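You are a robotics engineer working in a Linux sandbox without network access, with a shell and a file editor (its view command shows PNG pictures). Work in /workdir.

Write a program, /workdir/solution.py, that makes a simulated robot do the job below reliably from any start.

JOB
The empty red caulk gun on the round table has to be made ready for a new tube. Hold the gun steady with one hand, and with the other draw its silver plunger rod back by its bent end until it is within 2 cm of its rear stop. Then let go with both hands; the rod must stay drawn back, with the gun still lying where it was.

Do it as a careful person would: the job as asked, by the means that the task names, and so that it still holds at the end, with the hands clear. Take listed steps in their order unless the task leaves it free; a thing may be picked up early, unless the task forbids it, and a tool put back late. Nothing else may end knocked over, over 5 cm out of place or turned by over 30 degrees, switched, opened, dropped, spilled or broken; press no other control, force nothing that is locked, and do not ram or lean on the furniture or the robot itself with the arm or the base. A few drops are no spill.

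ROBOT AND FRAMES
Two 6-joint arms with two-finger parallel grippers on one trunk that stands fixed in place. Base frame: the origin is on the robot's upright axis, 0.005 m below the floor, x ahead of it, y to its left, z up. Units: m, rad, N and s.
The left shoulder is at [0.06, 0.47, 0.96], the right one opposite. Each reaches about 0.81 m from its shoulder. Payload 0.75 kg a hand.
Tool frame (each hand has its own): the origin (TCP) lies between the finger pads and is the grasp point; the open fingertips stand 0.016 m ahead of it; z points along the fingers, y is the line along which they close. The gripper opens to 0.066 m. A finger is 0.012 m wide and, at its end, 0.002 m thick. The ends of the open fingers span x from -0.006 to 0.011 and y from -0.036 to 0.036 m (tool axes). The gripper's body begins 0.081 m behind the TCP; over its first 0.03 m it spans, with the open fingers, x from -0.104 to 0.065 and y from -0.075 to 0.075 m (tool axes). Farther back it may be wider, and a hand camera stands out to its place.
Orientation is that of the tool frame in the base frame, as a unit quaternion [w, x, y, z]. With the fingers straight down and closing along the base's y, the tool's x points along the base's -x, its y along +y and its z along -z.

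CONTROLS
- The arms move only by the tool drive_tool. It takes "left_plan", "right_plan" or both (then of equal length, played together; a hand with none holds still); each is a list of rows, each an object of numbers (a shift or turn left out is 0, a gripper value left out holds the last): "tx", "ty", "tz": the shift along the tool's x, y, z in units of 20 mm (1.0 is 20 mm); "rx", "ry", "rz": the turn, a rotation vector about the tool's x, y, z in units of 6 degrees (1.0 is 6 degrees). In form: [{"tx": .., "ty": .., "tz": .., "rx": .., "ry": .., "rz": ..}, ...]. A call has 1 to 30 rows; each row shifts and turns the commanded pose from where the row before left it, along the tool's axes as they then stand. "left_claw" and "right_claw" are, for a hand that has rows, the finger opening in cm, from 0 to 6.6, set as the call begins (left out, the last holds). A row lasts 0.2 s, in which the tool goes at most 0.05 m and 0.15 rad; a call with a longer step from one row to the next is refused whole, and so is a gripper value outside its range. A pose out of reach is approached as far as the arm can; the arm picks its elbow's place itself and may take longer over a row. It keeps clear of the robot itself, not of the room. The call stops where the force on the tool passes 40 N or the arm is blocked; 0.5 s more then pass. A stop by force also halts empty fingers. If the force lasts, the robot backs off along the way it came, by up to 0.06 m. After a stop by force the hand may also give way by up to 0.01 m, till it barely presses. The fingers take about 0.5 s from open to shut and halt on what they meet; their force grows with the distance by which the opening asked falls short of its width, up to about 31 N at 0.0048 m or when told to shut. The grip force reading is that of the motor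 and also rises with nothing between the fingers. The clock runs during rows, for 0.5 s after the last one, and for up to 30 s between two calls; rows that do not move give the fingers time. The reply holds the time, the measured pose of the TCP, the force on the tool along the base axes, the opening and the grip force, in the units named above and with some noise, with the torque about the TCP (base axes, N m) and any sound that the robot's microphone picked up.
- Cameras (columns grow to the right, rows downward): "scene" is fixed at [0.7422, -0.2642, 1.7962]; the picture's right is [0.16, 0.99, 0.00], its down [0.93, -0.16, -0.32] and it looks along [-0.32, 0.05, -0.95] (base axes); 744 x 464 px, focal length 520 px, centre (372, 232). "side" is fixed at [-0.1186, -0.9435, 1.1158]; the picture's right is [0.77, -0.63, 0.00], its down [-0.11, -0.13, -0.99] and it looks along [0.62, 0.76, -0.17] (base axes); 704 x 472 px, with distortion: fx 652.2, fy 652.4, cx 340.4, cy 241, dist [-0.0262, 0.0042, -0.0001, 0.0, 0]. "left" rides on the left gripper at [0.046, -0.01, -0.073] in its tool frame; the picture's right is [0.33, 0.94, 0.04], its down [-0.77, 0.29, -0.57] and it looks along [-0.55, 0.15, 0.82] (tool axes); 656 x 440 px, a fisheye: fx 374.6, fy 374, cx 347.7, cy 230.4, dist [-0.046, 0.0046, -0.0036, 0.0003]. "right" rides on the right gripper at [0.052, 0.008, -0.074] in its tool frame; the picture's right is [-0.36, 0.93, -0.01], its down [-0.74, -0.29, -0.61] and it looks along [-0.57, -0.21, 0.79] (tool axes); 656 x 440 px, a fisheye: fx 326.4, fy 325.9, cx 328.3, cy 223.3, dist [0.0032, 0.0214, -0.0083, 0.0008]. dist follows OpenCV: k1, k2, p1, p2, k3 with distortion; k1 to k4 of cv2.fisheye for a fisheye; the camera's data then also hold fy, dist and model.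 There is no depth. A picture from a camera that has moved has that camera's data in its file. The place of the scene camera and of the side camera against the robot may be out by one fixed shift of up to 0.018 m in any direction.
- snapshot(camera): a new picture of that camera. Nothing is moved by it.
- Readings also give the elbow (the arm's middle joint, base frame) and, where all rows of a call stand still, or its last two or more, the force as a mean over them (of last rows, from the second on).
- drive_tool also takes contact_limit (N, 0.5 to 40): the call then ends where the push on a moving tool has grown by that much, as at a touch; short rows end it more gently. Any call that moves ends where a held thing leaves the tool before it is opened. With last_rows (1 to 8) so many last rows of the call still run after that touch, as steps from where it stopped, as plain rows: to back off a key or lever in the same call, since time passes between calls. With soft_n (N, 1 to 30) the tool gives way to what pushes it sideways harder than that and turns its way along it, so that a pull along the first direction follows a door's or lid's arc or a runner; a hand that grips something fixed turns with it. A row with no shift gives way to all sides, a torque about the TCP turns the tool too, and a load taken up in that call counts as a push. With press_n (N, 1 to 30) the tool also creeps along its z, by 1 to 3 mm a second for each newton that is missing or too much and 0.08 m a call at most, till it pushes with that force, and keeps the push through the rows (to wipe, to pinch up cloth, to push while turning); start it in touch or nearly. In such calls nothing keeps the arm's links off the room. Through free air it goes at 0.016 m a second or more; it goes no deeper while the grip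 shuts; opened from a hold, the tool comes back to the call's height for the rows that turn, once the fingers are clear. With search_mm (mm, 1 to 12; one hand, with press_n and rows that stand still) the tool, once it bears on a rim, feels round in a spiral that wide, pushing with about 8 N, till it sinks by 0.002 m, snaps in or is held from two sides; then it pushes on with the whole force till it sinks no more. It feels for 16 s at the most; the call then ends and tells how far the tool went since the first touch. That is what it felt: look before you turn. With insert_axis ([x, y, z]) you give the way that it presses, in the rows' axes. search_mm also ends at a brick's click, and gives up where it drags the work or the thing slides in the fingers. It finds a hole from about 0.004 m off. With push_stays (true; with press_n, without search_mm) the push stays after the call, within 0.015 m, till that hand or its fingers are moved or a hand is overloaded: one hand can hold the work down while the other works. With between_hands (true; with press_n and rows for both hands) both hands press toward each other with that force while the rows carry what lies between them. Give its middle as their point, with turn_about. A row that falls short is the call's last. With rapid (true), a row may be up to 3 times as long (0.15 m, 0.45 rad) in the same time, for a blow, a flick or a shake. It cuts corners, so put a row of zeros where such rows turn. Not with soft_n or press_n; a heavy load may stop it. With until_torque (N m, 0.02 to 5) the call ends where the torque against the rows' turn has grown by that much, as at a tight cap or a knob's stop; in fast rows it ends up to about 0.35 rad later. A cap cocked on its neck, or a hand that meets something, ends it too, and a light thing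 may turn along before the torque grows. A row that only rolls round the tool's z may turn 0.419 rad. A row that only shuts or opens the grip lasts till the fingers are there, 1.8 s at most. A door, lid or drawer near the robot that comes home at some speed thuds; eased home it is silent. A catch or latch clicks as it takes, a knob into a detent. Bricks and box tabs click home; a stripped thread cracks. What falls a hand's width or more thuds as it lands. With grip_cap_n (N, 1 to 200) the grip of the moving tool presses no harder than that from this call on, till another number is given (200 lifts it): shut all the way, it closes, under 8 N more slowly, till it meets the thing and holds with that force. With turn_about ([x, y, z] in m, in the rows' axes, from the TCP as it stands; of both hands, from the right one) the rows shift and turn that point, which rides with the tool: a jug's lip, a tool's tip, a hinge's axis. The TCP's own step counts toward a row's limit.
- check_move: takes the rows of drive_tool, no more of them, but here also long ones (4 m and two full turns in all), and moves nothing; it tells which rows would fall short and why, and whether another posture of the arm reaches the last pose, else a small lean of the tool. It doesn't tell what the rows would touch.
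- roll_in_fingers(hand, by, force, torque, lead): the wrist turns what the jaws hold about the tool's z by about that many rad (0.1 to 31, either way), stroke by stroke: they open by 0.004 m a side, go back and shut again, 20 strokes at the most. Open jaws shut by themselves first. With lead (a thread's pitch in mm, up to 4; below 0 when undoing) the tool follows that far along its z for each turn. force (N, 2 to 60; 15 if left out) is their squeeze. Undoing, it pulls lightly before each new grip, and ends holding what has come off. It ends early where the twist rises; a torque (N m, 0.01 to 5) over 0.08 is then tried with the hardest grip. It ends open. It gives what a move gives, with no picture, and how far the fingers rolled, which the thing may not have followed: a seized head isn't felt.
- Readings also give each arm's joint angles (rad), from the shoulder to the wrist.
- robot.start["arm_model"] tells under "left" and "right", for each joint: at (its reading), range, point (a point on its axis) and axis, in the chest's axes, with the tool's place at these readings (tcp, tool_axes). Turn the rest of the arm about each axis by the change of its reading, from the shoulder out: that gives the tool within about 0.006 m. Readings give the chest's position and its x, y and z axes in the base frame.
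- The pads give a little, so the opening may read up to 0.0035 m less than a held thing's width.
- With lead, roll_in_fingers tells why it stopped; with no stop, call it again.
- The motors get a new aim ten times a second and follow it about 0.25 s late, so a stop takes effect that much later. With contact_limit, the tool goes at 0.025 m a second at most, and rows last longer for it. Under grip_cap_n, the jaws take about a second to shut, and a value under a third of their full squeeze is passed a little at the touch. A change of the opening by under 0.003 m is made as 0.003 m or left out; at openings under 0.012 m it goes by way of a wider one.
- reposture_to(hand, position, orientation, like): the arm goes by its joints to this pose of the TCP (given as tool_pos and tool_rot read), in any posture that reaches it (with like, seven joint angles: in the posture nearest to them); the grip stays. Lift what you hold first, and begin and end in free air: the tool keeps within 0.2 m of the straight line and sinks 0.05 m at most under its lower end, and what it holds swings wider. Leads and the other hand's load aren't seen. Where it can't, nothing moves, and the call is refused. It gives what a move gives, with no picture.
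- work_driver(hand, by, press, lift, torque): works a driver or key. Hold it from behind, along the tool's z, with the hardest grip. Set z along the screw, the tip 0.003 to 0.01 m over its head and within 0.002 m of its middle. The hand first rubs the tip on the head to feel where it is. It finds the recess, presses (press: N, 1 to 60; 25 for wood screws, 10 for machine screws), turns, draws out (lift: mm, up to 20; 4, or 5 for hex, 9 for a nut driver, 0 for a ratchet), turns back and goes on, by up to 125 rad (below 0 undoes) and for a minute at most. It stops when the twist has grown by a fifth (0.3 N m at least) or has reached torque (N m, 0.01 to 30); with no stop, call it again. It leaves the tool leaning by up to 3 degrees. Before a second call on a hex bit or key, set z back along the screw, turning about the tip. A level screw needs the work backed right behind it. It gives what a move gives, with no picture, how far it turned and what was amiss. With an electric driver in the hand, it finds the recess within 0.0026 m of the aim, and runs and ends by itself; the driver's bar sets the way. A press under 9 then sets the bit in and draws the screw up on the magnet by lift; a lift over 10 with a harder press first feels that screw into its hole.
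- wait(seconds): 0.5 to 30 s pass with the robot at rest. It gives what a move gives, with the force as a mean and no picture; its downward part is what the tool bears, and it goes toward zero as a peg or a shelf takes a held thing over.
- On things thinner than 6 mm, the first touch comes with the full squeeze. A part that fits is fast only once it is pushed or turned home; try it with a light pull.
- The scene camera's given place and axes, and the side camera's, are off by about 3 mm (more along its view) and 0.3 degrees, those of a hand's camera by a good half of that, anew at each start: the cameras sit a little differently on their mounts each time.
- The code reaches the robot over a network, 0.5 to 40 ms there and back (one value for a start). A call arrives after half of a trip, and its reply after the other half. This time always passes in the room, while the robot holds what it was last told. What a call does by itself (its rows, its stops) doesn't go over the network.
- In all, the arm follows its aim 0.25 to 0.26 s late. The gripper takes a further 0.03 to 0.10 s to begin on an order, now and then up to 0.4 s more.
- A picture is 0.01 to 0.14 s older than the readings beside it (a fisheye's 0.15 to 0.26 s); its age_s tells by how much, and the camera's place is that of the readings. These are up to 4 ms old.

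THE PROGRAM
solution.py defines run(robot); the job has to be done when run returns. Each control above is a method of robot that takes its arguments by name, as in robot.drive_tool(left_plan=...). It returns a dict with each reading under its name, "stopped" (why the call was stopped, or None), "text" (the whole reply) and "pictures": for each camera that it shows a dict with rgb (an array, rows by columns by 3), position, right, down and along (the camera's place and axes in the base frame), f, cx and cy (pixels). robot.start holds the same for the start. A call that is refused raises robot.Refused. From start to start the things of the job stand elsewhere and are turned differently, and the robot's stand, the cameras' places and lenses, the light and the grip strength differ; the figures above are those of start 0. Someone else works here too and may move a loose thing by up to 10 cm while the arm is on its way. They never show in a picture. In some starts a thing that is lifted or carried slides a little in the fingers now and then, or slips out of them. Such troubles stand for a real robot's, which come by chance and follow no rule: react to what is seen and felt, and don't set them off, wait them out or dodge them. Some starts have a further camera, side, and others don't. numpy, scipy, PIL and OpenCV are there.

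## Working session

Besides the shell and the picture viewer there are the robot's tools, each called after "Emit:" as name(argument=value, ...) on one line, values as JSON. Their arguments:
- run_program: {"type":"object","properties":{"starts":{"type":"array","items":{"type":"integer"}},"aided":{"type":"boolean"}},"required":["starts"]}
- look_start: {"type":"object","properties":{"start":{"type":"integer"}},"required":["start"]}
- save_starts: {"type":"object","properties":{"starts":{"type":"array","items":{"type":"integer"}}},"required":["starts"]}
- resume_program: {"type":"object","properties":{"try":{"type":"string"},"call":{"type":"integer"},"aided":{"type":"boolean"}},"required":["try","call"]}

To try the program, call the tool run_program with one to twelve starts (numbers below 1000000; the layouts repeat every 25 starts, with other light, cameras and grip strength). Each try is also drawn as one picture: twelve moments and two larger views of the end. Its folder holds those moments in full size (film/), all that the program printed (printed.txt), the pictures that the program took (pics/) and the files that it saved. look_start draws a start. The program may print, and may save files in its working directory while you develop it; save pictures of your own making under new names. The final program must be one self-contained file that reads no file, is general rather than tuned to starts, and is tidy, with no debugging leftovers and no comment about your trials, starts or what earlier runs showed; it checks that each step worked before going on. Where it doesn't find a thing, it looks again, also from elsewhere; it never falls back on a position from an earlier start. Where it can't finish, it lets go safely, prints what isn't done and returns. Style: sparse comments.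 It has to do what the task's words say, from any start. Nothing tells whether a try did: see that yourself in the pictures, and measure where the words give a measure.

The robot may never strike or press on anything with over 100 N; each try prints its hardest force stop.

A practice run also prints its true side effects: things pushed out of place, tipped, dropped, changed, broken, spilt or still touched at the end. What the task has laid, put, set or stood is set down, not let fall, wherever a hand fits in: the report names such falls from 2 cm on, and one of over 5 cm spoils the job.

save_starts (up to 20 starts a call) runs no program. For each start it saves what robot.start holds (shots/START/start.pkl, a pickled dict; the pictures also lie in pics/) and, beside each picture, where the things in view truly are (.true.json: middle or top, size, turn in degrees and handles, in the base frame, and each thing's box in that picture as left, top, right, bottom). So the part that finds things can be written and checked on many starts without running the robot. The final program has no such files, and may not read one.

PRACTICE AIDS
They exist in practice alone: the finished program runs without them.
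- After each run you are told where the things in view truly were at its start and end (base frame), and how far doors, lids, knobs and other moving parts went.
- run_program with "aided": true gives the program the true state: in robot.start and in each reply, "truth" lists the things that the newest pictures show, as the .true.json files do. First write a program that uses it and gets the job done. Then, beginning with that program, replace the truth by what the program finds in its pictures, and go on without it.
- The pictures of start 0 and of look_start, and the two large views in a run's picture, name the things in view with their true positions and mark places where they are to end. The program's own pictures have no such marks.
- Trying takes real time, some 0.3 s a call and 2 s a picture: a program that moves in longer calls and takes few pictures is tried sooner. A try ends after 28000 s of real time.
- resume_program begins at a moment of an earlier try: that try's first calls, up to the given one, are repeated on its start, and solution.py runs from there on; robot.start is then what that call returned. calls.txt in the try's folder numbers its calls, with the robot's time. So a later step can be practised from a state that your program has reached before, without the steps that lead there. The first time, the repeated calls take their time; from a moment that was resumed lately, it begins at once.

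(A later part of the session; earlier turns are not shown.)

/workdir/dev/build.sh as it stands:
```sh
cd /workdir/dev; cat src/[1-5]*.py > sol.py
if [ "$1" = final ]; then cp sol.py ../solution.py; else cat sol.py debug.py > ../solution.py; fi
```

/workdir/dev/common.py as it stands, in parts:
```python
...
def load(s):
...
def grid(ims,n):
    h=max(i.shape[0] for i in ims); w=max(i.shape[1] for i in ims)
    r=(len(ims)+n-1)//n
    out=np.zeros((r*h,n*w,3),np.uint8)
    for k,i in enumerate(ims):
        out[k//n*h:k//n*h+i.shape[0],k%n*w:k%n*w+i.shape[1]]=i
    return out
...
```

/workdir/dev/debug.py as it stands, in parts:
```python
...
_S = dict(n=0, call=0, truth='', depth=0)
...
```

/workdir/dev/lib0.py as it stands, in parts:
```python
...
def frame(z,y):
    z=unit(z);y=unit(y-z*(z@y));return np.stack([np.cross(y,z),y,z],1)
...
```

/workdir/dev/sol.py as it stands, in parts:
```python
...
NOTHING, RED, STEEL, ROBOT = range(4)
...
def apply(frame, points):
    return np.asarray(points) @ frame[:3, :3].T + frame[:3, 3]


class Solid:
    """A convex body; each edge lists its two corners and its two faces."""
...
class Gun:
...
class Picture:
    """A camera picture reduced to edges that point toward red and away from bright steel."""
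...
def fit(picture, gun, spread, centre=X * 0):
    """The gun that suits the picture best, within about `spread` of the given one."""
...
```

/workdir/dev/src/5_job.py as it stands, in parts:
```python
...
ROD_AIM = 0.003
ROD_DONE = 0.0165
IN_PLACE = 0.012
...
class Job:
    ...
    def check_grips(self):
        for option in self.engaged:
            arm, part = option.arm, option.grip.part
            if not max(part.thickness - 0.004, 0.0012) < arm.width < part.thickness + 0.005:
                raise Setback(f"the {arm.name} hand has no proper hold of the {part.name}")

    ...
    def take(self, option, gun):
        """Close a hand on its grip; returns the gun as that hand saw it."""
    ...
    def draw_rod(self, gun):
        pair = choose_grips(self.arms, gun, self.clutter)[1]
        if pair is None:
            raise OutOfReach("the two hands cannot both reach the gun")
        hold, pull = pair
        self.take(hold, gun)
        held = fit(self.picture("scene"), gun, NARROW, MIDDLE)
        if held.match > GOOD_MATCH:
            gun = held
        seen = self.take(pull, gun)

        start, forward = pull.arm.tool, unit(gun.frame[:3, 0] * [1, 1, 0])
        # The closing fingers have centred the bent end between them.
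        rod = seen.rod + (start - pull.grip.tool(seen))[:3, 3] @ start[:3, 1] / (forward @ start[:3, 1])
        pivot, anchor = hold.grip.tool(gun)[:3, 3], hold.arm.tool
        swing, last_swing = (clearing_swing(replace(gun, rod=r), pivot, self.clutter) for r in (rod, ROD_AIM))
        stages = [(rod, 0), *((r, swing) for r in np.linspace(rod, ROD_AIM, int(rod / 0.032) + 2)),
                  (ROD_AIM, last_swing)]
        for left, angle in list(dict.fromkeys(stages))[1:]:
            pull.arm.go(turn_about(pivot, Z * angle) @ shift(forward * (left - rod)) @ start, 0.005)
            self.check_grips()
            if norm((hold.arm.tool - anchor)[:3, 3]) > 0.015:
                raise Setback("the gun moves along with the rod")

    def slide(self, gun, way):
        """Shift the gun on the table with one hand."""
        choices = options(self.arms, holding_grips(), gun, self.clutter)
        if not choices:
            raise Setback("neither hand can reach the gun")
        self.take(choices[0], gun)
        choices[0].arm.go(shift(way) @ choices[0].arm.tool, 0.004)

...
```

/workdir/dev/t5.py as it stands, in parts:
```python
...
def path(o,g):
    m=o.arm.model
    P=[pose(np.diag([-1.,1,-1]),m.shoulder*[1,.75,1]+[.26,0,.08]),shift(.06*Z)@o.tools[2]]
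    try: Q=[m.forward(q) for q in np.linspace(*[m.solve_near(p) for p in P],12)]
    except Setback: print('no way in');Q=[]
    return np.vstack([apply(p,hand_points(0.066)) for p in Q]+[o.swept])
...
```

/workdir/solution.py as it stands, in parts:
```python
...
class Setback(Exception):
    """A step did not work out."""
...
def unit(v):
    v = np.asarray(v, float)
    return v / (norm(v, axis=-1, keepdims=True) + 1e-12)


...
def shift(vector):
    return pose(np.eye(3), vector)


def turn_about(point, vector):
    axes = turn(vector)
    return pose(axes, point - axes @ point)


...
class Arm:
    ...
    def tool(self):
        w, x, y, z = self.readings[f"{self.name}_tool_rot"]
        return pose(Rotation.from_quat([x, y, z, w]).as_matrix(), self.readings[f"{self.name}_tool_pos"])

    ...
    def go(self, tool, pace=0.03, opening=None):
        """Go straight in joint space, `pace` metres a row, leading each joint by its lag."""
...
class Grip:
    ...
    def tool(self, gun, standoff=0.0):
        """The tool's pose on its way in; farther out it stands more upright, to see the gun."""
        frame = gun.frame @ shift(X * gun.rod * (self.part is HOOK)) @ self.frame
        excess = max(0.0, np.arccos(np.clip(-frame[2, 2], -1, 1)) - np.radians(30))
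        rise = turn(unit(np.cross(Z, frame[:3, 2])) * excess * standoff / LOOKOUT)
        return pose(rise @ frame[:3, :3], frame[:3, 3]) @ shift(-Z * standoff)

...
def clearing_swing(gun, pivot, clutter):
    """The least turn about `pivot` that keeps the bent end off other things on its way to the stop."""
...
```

```bash
cd /workdir/dev && python - <<'E'
def sub(f,a,b):
    s=open(f).read(); assert s.count(a)==1,(f,a); open(f,'w').write(s.replace(a,b))
f='src/5_job.py'
s=open(f).read()
a=s.index('        seen = self.take(pull, gun)'); b=s.index('    def slide(self')
s=s[:a]+'''        self.pull_back(hold, pull, gun, self.take(pull, gun))

    def pull_back(self, hold, pull, gun, seen):
        start, forward = pull.arm.tool, unit(gun.frame[:3, 0] * [1, 1, 0])
        # The closing fingers have centred the bent end between them.
        rod = seen.rod + (start - pull.grip.tool(seen))[:3, 3] @ start[:3, 1] / (forward @ start[:3, 1])
        pivot, anchor = hold.grip.tool(gun)[:3, 3], hold.arm.tool

        def pull_to(place, angle):
            pull.arm.go(turn_about(pivot, Z * angle) @ shift(forward * (place - rod)) @ start, 0.005)
            self.check_grips()
            if norm((hold.arm.tool - anchor)[:3, 3]) > 0.015:
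                raise Setback("the gun moves along with the rod")

        swing, last_swing = (clearing_swing(replace(gun, rod=r), pivot, self.clutter) for r in (rod, ROD_AIM))
        if swing:
            pull_to(rod, swing)
        for place in np.linspace(rod, ROD_AIM, int(rod / 0.032) + 2)[1:]:
            pull_to(place, swing)
        if last_swing != swing:
            pull_to(ROD_AIM, last_swing)

'''+s[b:]
open(f,'w').write(s)
sub(f,'ROD_DONE = 0.0165','ROD_DONE = 0.015  # the 2 cm that are asked, less the error of measuring')
E
cat > fault_short.py <<'E'
_pb = Job.pull_back
def _short(self, hold, pull, gun, seen):
    global ROD_AIM
    if not _S.get('short'):
        _S['short'] = 1; ROD_AIM = [0.02, 0.02, 0.06][int(gun.frame[0, 3] * 1e6) % 3]
    try: _pb(self, hold, pull, gun, seen)
    finally: ROD_AIM = 0.003
Job.pull_back = _short
E
sh build.sh; cat fault_short.py >> ../solution.py
```

```text
(no output)
```

Emit:
run_program(starts=[3,12,22,19], aided=true)

```text
start 3: the program ran to its end; ended at 143 s after 80 calls; force stops 0; side effects: none; picture: runs/019_start3/film.png
truly, at the start (base frame, m): red caulk gun middle [0.55, -0.033, 0.748], turned -25.0 degrees; red caulk gun rod middle [0.52, 0.027, 0.754], slid to 0.12 (shut 0.0, open 0.16); red caulk gun trigger middle [0.469, -0.024, 0.741], turned to -0.0 degrees (shut 0.0, open 24.0); rag bundle middle [0.678, 0.282, 0.808]; trash bag roll middle [0.706, 0.19, 0.799], turned -81.0 degrees; rag box middle [0.694, 0.236, 0.786], turned -81.0 degrees
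truly, at the end (base frame, m): red caulk gun middle [0.546, -0.027, 0.748], turned -26.0 degrees; red caulk gun rod middle [0.413, 0.082, 0.752], slid to 0.0057 (shut 0.0, open 0.16); rag bundle middle [0.678, 0.282, 0.808]
truly, parts that move: red caulk gun rod slides from 0 (shut) to 160 (open) mm: 120 at the start, 5.7 to 120 on the way, 5.7 at the end; red caulk gun trigger turns from 0 (shut) to 24 (open) degrees: -0 at the start, -0 to -0 on the way, -0 at the end
survey rod 0.120 m 0.87 
plan 4.5 right handle gap 0.027 risk 0.0 0.0
survey rod 0.058 m 0.87 off 0.002
plan 2.3 right handle gap 0.031 risk 0.0 0.0
survey rod 0.006 m 0.84 off 0.006

start 12: the program ran to its end; ended at 131 s after 78 calls; force stops 0; side effects: none; picture: runs/019_start12/film.png
truly, at the start (base frame, m): red caulk gun middle [0.552, -0.145, 0.763], turned -31.0 degrees; red caulk gun rod middle [0.528, -0.082, 0.763], slid to 0.12 (shut 0.0, open 0.16); red caulk gun trigger middle [0.472, -0.129, 0.763], turned to -0.0 degrees (shut 0.0, open 24.0); rag bundle middle [0.668, 0.163, 0.816]; trash bag roll middle [0.693, 0.069, 0.807], turned -83.0 degrees; rag box middle [0.683, 0.116, 0.794], turned -83.0 degrees; tape measure middle [0.663, -0.357, 0.751], turned -43.0 degrees
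truly, at the end (base frame, m): red caulk gun middle [0.547, -0.141, 0.763], turned -32.0 degrees; red caulk gun rod middle [0.426, -0.016, 0.763], slid to 0.0037 (shut 0.0, open 0.16); red caulk gun trigger middle [0.467, -0.123, 0.763], turned to -0.0 degrees (shut 0.0, open 24.0)
truly, parts that move: red caulk gun rod slides from 0 (shut) to 160 (open) mm: 120 at the start, 3.7 to 121.3 on the way, 3.7 at the end; red caulk gun trigger turns from 0 (shut) to 24 (open) degrees: -0 at the start, -0 to -0 on the way, -0 at the end
survey rod 0.118 m 0.81 
plan 4.3 right handle gap 0.018 risk 0.0 0.0
survey rod 0.018 m 0.76 off 0.002
plan 0.9 right handle gap 0.041 risk 0.0 0.0
survey rod 0.000 m 0.73 off 0.005

start 22: the program ran to its end; ended at 154 s after 85 calls; force stops 0; side effects: none; picture: runs/019_start22/film.png
truly, at the start (base frame, m): red caulk gun middle [0.513, -0.142, 0.752], turned 39.0 degrees; red caulk gun rod middle [0.446, -0.143, 0.752], slid to 0.12 (shut 0.0, open 0.16); red caulk gun trigger middle [0.47, -0.212, 0.752], turned to -0.0 degrees (shut 0.0, open 24.0); trash bag roll middle [0.623, 0.137, 0.793], turned -81.0 degrees; rag bundle middle [0.597, 0.227, 0.805]; rag box middle [0.611, 0.181, 0.781], turned -81.0 degrees; tape measure middle [0.609, -0.293, 0.742], turned -41.0 degrees; lid middle [0.751, -0.271, 0.93], turned -3.0 degrees
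truly, at the end (base frame, m): red caulk gun middle [0.511, -0.143, 0.752], turned 39.0 degrees; red caulk gun rod middle [0.358, -0.214, 0.752], slid to 0.0093 (shut 0.0, open 0.16); red caulk gun trigger middle [0.468, -0.213, 0.752], turned to -0.0 degrees (shut 0.0, open 24.0); rag bundle middle [0.597, 0.227, 0.805]; tape measure middle [0.609, -0.293, 0.742], turned -41.0 degrees; rag box middle [0.611, 0.181, 0.781], turned -81.0 degrees; trash bag roll middle [0.623, 0.137, 0.793], turned -81.0 degrees
truly, parts that move: red caulk gun rod slides from 0 (shut) to 160 (open) mm: 120 at the start, 5 to 120 on the way, 9.3 at the end; red caulk gun trigger turns from 0 (shut) to 24 (open) degrees: -0 at the start, -0 to -0 on the way, -0 at the end
survey rod 0.120 m 0.83 
plan 5.0 left rear disc gap 0.037 risk 0.0 0.0
survey rod 0.060 m 0.81 off 0.000
plan 4.1 left rear disc gap 0.048 risk 0.0 0.0
survey rod 0.008 m 0.79 off 0.003

start 19: the program ran to its end; ended at 203 s after 128 calls; force stops 0; side effects: none; picture: runs/019_start19/film.png
truly, at the start (base frame, m): red caulk gun middle [0.564, 0.011, 0.767], turned 130.0 degrees; red caulk gun rod middle [0.566, -0.056, 0.767], slid to 0.12 (shut 0.0, open 0.16); tape measure middle [0.655, -0.279, 0.754], turned -45.0 degrees; rag bundle middle [0.672, 0.239, 0.82]; trash bag roll middle [0.698, 0.142, 0.817], turned -85.0 degrees; lid middle [0.798, -0.266, 0.963], turned -7.0 degrees; rag box middle [0.688, 0.193, 0.804], turned -85.0 degrees; red caulk gun trigger middle [0.635, -0.031, 0.767], turned to -0.0 degrees (shut 0.0, open 24.0); motor oil bottle middle [0.798, -0.266, 0.854], turned -7.0 degrees; chuck key middle [0.75, -0.184, 0.745], turned 155.0 degrees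; service leaflet middle [0.784, -0.288, 0.737], its own corners [[0.709, -0.192, 0.737], [0.668, -0.325, 0.737], [0.86, -0.384, 0.737], [0.9, -0.25, 0.737]], 100% lying open
truly, at the end (base frame, m): red caulk gun middle [0.568, 0.01, 0.767], turned 129.0 degrees; red caulk gun rod middle [0.642, -0.146, 0.767], slid to 0.0057 (shut 0.0, open 0.16); rag bundle middle [0.672, 0.239, 0.82]
truly, parts that move: red caulk gun rod slides from 0 (shut) to 160 (open) mm: 120 at the start, 5.7 to 120 on the way, 5.7 at the end; red caulk gun trigger turns from 0 (shut) to 24 (open) degrees: -0 at the start, -0 to -0 on the way, -0 at the end
survey rod 0.120 m 0.85 
plan 11.8 left front plate gap 0.124 risk 0.0 2.1
SETBACK the right hand has no proper hold of the bent end
survey rod 0.116 m 0.85 off 0.002
plan 12.3 left front plate gap 0.151 risk 0.0 2.1
survey rod 0.024 m 0.78 off 0.003
plan 12.1 left front plate gap 0.243 risk 0.0 1.9
swing 1.0
survey rod 0.006 m 0.80 off 0.004
```

```bash
cd /workdir/runs/019_start19 && grep -B17 -m1 SETBACK log.txt | cut -c1-130; python -c "
import cv2,numpy as np,glob,re
L=open('log.txt').read().split('SETBACK')[0]
n=[int(x) for x in re.findall(r'(\d+)  fit',L)][-3:]
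import sys;sys.path.insert(0,'/workdir/dev')
from common import grid
cv2.imwrite('/workdir/dev/v.png',cv2.resize(grid([cv2.imread('fit%03d.jpg'%x) for x in n],3),None,fx=.75,fy=.75,interpolation=cv2.INTER_AREA))"
```

```text
   miss [ 1.8 -1.7  0.5] [-0.   0.2  0.1] 
27 r 5 [0.6313, -0.1503, 0.8068] F [-20 -13   4] [-4  2  8] w 0.0659 0.0035 
28  fit m 0.76 rod 0.1191 [ 0.5899 -0.0854  0.7643] [  0.1   0.8 130. ] len 946
   miss [-0.7 -1.2 -0.4] [0.1 0.3 0.1] 
29 r 4 [0.6432, -0.147, 0.7868] F [-20 -12   6] [-3  3  8] w 0.032 0.0035 
30  fit m 0.73 rod 0.1193 [ 0.5894 -0.0848  0.7639] [  0.1   0.9 129.7] len 832
   miss [-1.1 -0.6  0.3] [-0.5 -0.1 -0.3] 
31 r 4 [0.6561, -0.1456, 0.7685] F [-23 -16   6] [-3  2  7] w 0.032 0.0035 
32  fit m 0.53 rod 0.1190 [ 0.6029 -0.0821  0.7584] [  0.3   1.5 128.8] len 607
   miss [  6.5  -0.7 -10.4] [-0.9  0.1 -0.2] 
33 r 3 [0.6653, -0.1448, 0.7622] F [-26 -17   6] [-4  2  7] w 0.032 0.0035 
34  fit m 0.62 rod 0.1189 [ 0.6091 -0.0838  0.7549] [  0.3   1.8 129.1] len 644
   miss [ 6.1  1.  -6.1] [0.  0.9 0.3] 
35 r 3 [0.6746, -0.1454, 0.7606] F [-2 -2  5] [-4  3  7] w 0.032 0.0035 
36  fit m 0.57 rod 0.1189 [ 0.6127 -0.0846  0.7551] [  0.6   2.3 129.4] len 663
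   miss [ 3.1  0.1 -1. ] [-0.3  2.2  1.3] GAVE [ 0.  0. -0.] [-0. -2.  0.]
37 r 5 [0.675, -0.1444, 0.7607] F [-11  -6   4] [-2  3  6] w 0.0008 0.0035 
SETBACK the right hand has no proper hold of the bent end
```

View /workdir/dev/v.png

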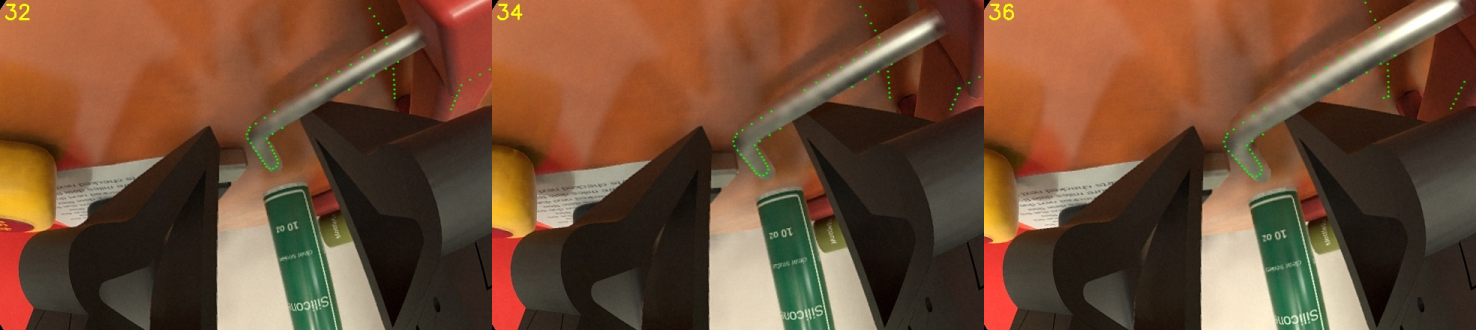

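```bash
cd /workdir/dev && cat > t18.py <<'E'
import os;os.environ['OMP_NUM_THREADS']=os.environ['OPENBLAS_NUM_THREADS']='1'
from t5 import *
import re
from multiprocessing import Pool
FINE=[0.002]*3+[0.015]*3+[0.0005]
def one(d):
    R=[];L=open(d+'/log.txt').read().split('\n');w=1
    for l in L:
        m=re.match(r'\d+ [lr] .* w (\S+) (\S+)',l)
        if m: w,w2=float(m[1]),float(m[2])
        m=re.match(r'(\d+)  fit m',l)
        if m and .028<w<.05:
            D=pickle.load(open(f'{d}/fit{int(m[1]):03d}.pkl','rb'))
            if D['prior'] is None: continue
            c=D['centre'];p=Picture(D['camera'],[Solid(q,ROBOT) for q in D['screens']]);g=fit(p,Gun(*D['prior']),FINE,c)
            a,b,e=(apply(f,c) for f in (D['prior'][0],D['out'][0],g.frame))
            R.append((round(norm(a-b)*1e3,1),round(norm(a-e)*1e3,1),round(D['out'][2],2),round(g.match,2),d[8:],int(m[1]),'hook' if w2<.06 else 'hold'))
    return R
with Pool(2) as P: R=sum(P.map(one,sorted(glob.glob('../runs/01[0-49]*'))),[])
R.sort(reverse=True)
for r in R[:12]: print(*r)
print(len(R),np.percentile([r[0] for r in R],[50,90,97]),np.percentile([r[1] for r in R],[50,90,97,100]),np.percentile([r[3]-r[2] for r in R],[0,3,50]))
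E
python t18.py
```

```text
13.3 2.4 0.53 0.57 019_start19 32 hook
10.7 1.5 0.57 0.46 019_start19 108 hook
9.0 1.5 0.67 0.66 019_start19 15 hold
8.7 1.6 0.71 0.67 019_start19 13 hold
8.6 1.7 0.68 0.67 014_start106 13 hold
7.7 2.6 0.54 0.5 019_start22 69 hook
7.4 3.0 0.62 0.56 019_start19 34 hook
7.3 2.1 0.8 0.71 011_start73 14 hold
6.9 1.1 0.82 0.8 012_start73 17 hold
6.8 2.6 0.8 0.72 012_start73 15 hold
6.6 2.4 0.36 0.37 019_start22 73 hook
6.0 3.8 0.76 0.76 011_start69 14 hold
215 [1.6  4.   7.36] [1.2  2.4  3.63 4.1 ] [-0.11 -0.05  0.  ]
```

```bash
cd /workdir/dev && cat build.sh && cat src/5_job.py
```

```text
cd /workdir/dev; cat src/[1-5]*.py > sol.py
if [ "$1" = final ]; then cp sol.py ../solution.py; else cat sol.py debug.py > ../solution.py; fi
# ---------------------------------------------------------------- the job

ROD_AIM = 0.003
ROD_DONE = 0.015  # the 2 cm that are asked, less the error of measuring
IN_PLACE = 0.012
SLIDE_LIMIT = 0.045
ATTEMPTS = 7
# Doubt about the gun's shift, turn and rod, at a hand's first look and at later ones.
WIDE = [0.012] * 3 + [0.05] * 3 + [0.002]
NARROW = [0.006] * 3 + [0.025] * 3 + [0.001]


class Job:
    def __init__(self, robot):
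        self.robot = robot
        readings = dict(robot.start)
        self.arms = [Arm(robot, name, readings) for name in ("left", "right")]
        self.engaged = []  # the hands that are at the gun, in the order they came
        self.home = None  # where the gun lay when it was first touched
        self.clutter = None
        self.not_there = 0  # times in a row that a hand did not see the gun at its surveyed place
        self.rough = False  # whether a place had to be taken from a hand's far view

    def picture(self, name):
        screens = []
        for arm in self.arms:
            parts = fingers(arm.width, 0.004) + ([] if arm.name == name else HAND_BODY)
            screens += [part.moved(arm.tool) for part in parts]
        return Picture(self.robot.snapshot(camera=name)["pictures"][name], screens)

    def view(self, viewpoint):
        """A picture of the table by the scene camera (None), or by a hand held high at some pitch."""
        if viewpoint is None:
            return self.picture("scene")
        pitch, arm = viewpoint
        with suppress(Setback):
            arm.go(pose(turn(-Y * pitch) @ FINGERS_DOWN, arm.model.shoulder * [1, 0.15, 1] + [0.28, 0, 0.14]))
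        picture = self.picture(arm.name)
        arm.park()
        return picture

    def survey(self):
        """Find the gun and measure its rod, from as many viewpoints as it takes."""
        viewpoints = list(itertools.product((0.05, 0.3, -0.1), self.arms))
        viewpoints.insert(0 if self.not_there < 2 else len(viewpoints), None)
        gun = None
        for viewpoint in viewpoints:
            picture = self.view(viewpoint)
            found = find_gun(picture, 0.06 if viewpoint else 0.01)
            if not found:
                continue
            if not gun:
                gun = found.at_height(self.home.frame[2, 3], picture.eye) if self.home else found
                self.clutter = Clutter(picture, gun)
                self.rough |= viewpoint is not None
            rod, sure = measure_rod(picture, found)
            if sure:
                return replace(gun, rod=rod)
        raise Setback("the rod could not be measured" if gun else "the gun was not found")

    def sight(self, arm, gun, spread):
        """The gun as this hand sees it, which takes up the error of the arm's readings."""
        return fit(self.picture(arm.name), gun, spread, apply(inv(gun.frame), arm.tool[:3, 3]))

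    def check_unmoved(self, gun):
        picture = self.picture("scene")
        nearby, anywhere = fit(picture, gun, NARROW, MIDDLE), find_gun(picture)
        now = anywhere if anywhere and anywhere.match > nearby.match + 0.1 else nearby
        if now.match > GOOD_MATCH and norm(now.at_height(gun.frame[2, 3], picture.eye).way_to(gun)) > IN_PLACE:
            raise Setback("the gun has been moved")

    def check_grips(self):
        for option in self.engaged:
            arm, part = option.arm, option.grip.part
            if not max(part.thickness - 0.004, 0.0012) < arm.width < part.thickness + 0.005:
                raise Setback(f"the {arm.name} hand has no proper hold of the {part.name}")

    def steer(self, option, gun, standoff, tolerance):
        """Bring a hand to `standoff` short of its grip by its own camera; returns the gun as last seen."""
        arm, grip = option.arm, option.grip
        may_lose_sight = standoff < (0.05 if grip.part is HOOK else 0.01)
        for _ in range(3):
            arm.go(grip.tool(gun, standoff), 0.008, grip.part.opening if standoff < 0.04 else None)
            seen = self.sight(arm, gun, NARROW)
            if seen.match > GOOD_MATCH:
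                gun = seen
            elif not may_lose_sight:
                raise Setback(f"the {arm.name} hand has lost sight of the gun")
            miss = max(arm.miss(grip.tool(gun, standoff)) / tolerance)
            if miss < 1:
                break
        if miss > 1.6:
            raise Setback(f"the {arm.name} hand does not get to the {grip.part.name}")
        return gun

    def take(self, option, gun):
        """Close a hand on its grip; returns the gun as that hand saw it."""
        arm, part, lookout = option.arm, option.grip.part, option.grip.tool(gun, LOOKOUT)
        arm.go(arm.above(lookout, 0.06), opening=FULL_OPENING)
        self.engaged.append(option)
        arm.go(lookout, 0.015)
        seen = self.sight(arm, gun, WIDE)
        self.not_there = 0 if seen.match > GOOD_MATCH else self.not_there + 1
        if self.not_there:
            raise Setback(f"the {arm.name} hand does not see the gun where it was")
        for standoff, tolerance in ((0.075, 0.015), (0.045, 0.008)):
            seen = self.steer(option, seen, standoff, tolerance)
        if len(self.engaged) == 1 and not self.rough:
            self.check_unmoved(gun)
        self.home = self.home or gun
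        for standoff in (0.022, 0.0):
            seen = self.steer(option, seen, standoff, [0.005, min(0.005, (part.opening - part.thickness) / 4), 0.005])
        arm.shut()
        self.check_grips()
        return seen

    def draw_rod(self, gun):
        pair = choose_grips(self.arms, gun, self.clutter)[1]
        if pair is None:
            raise OutOfReach("the two hands cannot both reach the gun")
        hold, pull = pair
        self.take(hold, gun)
        held = fit(self.picture("scene"), gun, NARROW, MIDDLE)
        if held.match > GOOD_MATCH:
            gun = held
        self.pull_back(hold, pull, gun, self.take(pull, gun))

    def pull_back(self, hold, pull, gun, seen):
        start, forward = pull.arm.tool, unit(gun.frame[:3, 0] * [1, 1, 0])
        # The closing fingers have centred the bent end between them.
        rod = seen.rod + (start - pull.grip.tool(seen))[:3, 3] @ start[:3, 1] / (forward @ start[:3, 1])
        pivot, anchor = hold.grip.tool(gun)[:3, 3], hold.arm.tool

        def pull_to(place, angle):
            pull.arm.go(turn_about(pivot, Z * angle) @ shift(forward * (place - rod)) @ start, 0.005)
            self.check_grips()
            if norm((hold.arm.tool - anchor)[:3, 3]) > 0.015:
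                raise Setback("the gun moves along with the rod")

        swing, last_swing = (clearing_swing(replace(gun, rod=r), pivot, self.clutter) for r in (rod, ROD_AIM))
        if swing:
            pull_to(rod, swing)
        for place in np.linspace(rod, ROD_AIM, int(rod / 0.032) + 2)[1:]:
            pull_to(place, swing)
        if last_swing != swing:
            pull_to(ROD_AIM, last_swing)

    def slide(self, gun, way):
        """Shift the gun on the table with one hand."""
        choices = options(self.arms, holding_grips(), gun, self.clutter)
        if not choices:
            raise Setback("neither hand can reach the gun")
        self.take(choices[0], gun)
        choices[0].arm.go(shift(way) @ choices[0].arm.tool, 0.004)

    def slide_into_reach(self, gun):
        def cost(way):
            there = gun.moved(shift(way))
            if norm(there.way_to(self.home or gun)) > SLIDE_LIMIT:
                return np.inf
            return (choose_grips(self.arms, there, self.clutter)[0]
                    + 4 * self.clutter.risk(apply(there.frame, wireframe(gun.solids())))
                    + 100 * max(0, self.clutter.overhang(apply(there.frame, HANDLE_END)) + 0.01))

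        for length in (0.02, 0.04):
            ways = length * np.array([X, -X, Y, -Y])
            costs = [cost(way) for way in ways]
            if np.isfinite(min(costs)):
                return self.slide(gun, ways[np.argmin(costs)])
        raise Setback("the gun lies too far from one of the hands")

    def slide_home(self, gun):
        self.slide(gun, gun.way_to(self.home))

    def let_go(self):
        """Open the hands, the last to come first, back them off and park them."""
        while self.engaged:
            option = self.engaged.pop()
            arm = option.arm
            arm.open_by(option.grip.part.play)
            with suppress(Setback):
                arm.go(lifted(arm.tool), 0.006)
            with suppress(Setback):
                arm.go(arm.above(arm.tool, 0.11))
            with suppress(Setback):
                arm.park()
        for arm in self.arms:
            with suppress(Setback):
                arm.park()

    def work(self):
        """Look, do what is still wanting and let go, until nothing is; returns what remains undone."""
        wanting, trouble = "the rod is not drawn back", None
        for attempts_left in reversed(range(ATTEMPTS + 1)):
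            self.let_go()
            try:
                gun = self.survey()
                if gun.rod > ROD_DONE:
                    wanting = "the rod is not drawn back"
                    step = self.slide_into_reach if isinstance(trouble, OutOfReach) else self.draw_rod
                elif self.home and norm(gun.way_to(self.home)) > IN_PLACE * (3 if self.rough else 1):
                    wanting, step = "the gun is not back in its place", self.slide_home
                else:
                    return None
                if attempts_left:
                    step(gun)
                    wanting, trouble = "the result is not checked", None
            except Setback as setback:
                trouble = setback
                if self.engaged:
                    self.engaged[-1].arm.failed_grips.append(self.engaged[-1].grip)
        return f"{wanting} ({trouble})" if trouble else wanting


def run(robot):
    job = Job(robot)
    try:
        undone = job.work()
    except Exception as error:
        job.let_go()
        undone = f"the rod may not be drawn back ({error!r})"
    if undone:
        print("Not done:", undone)
```

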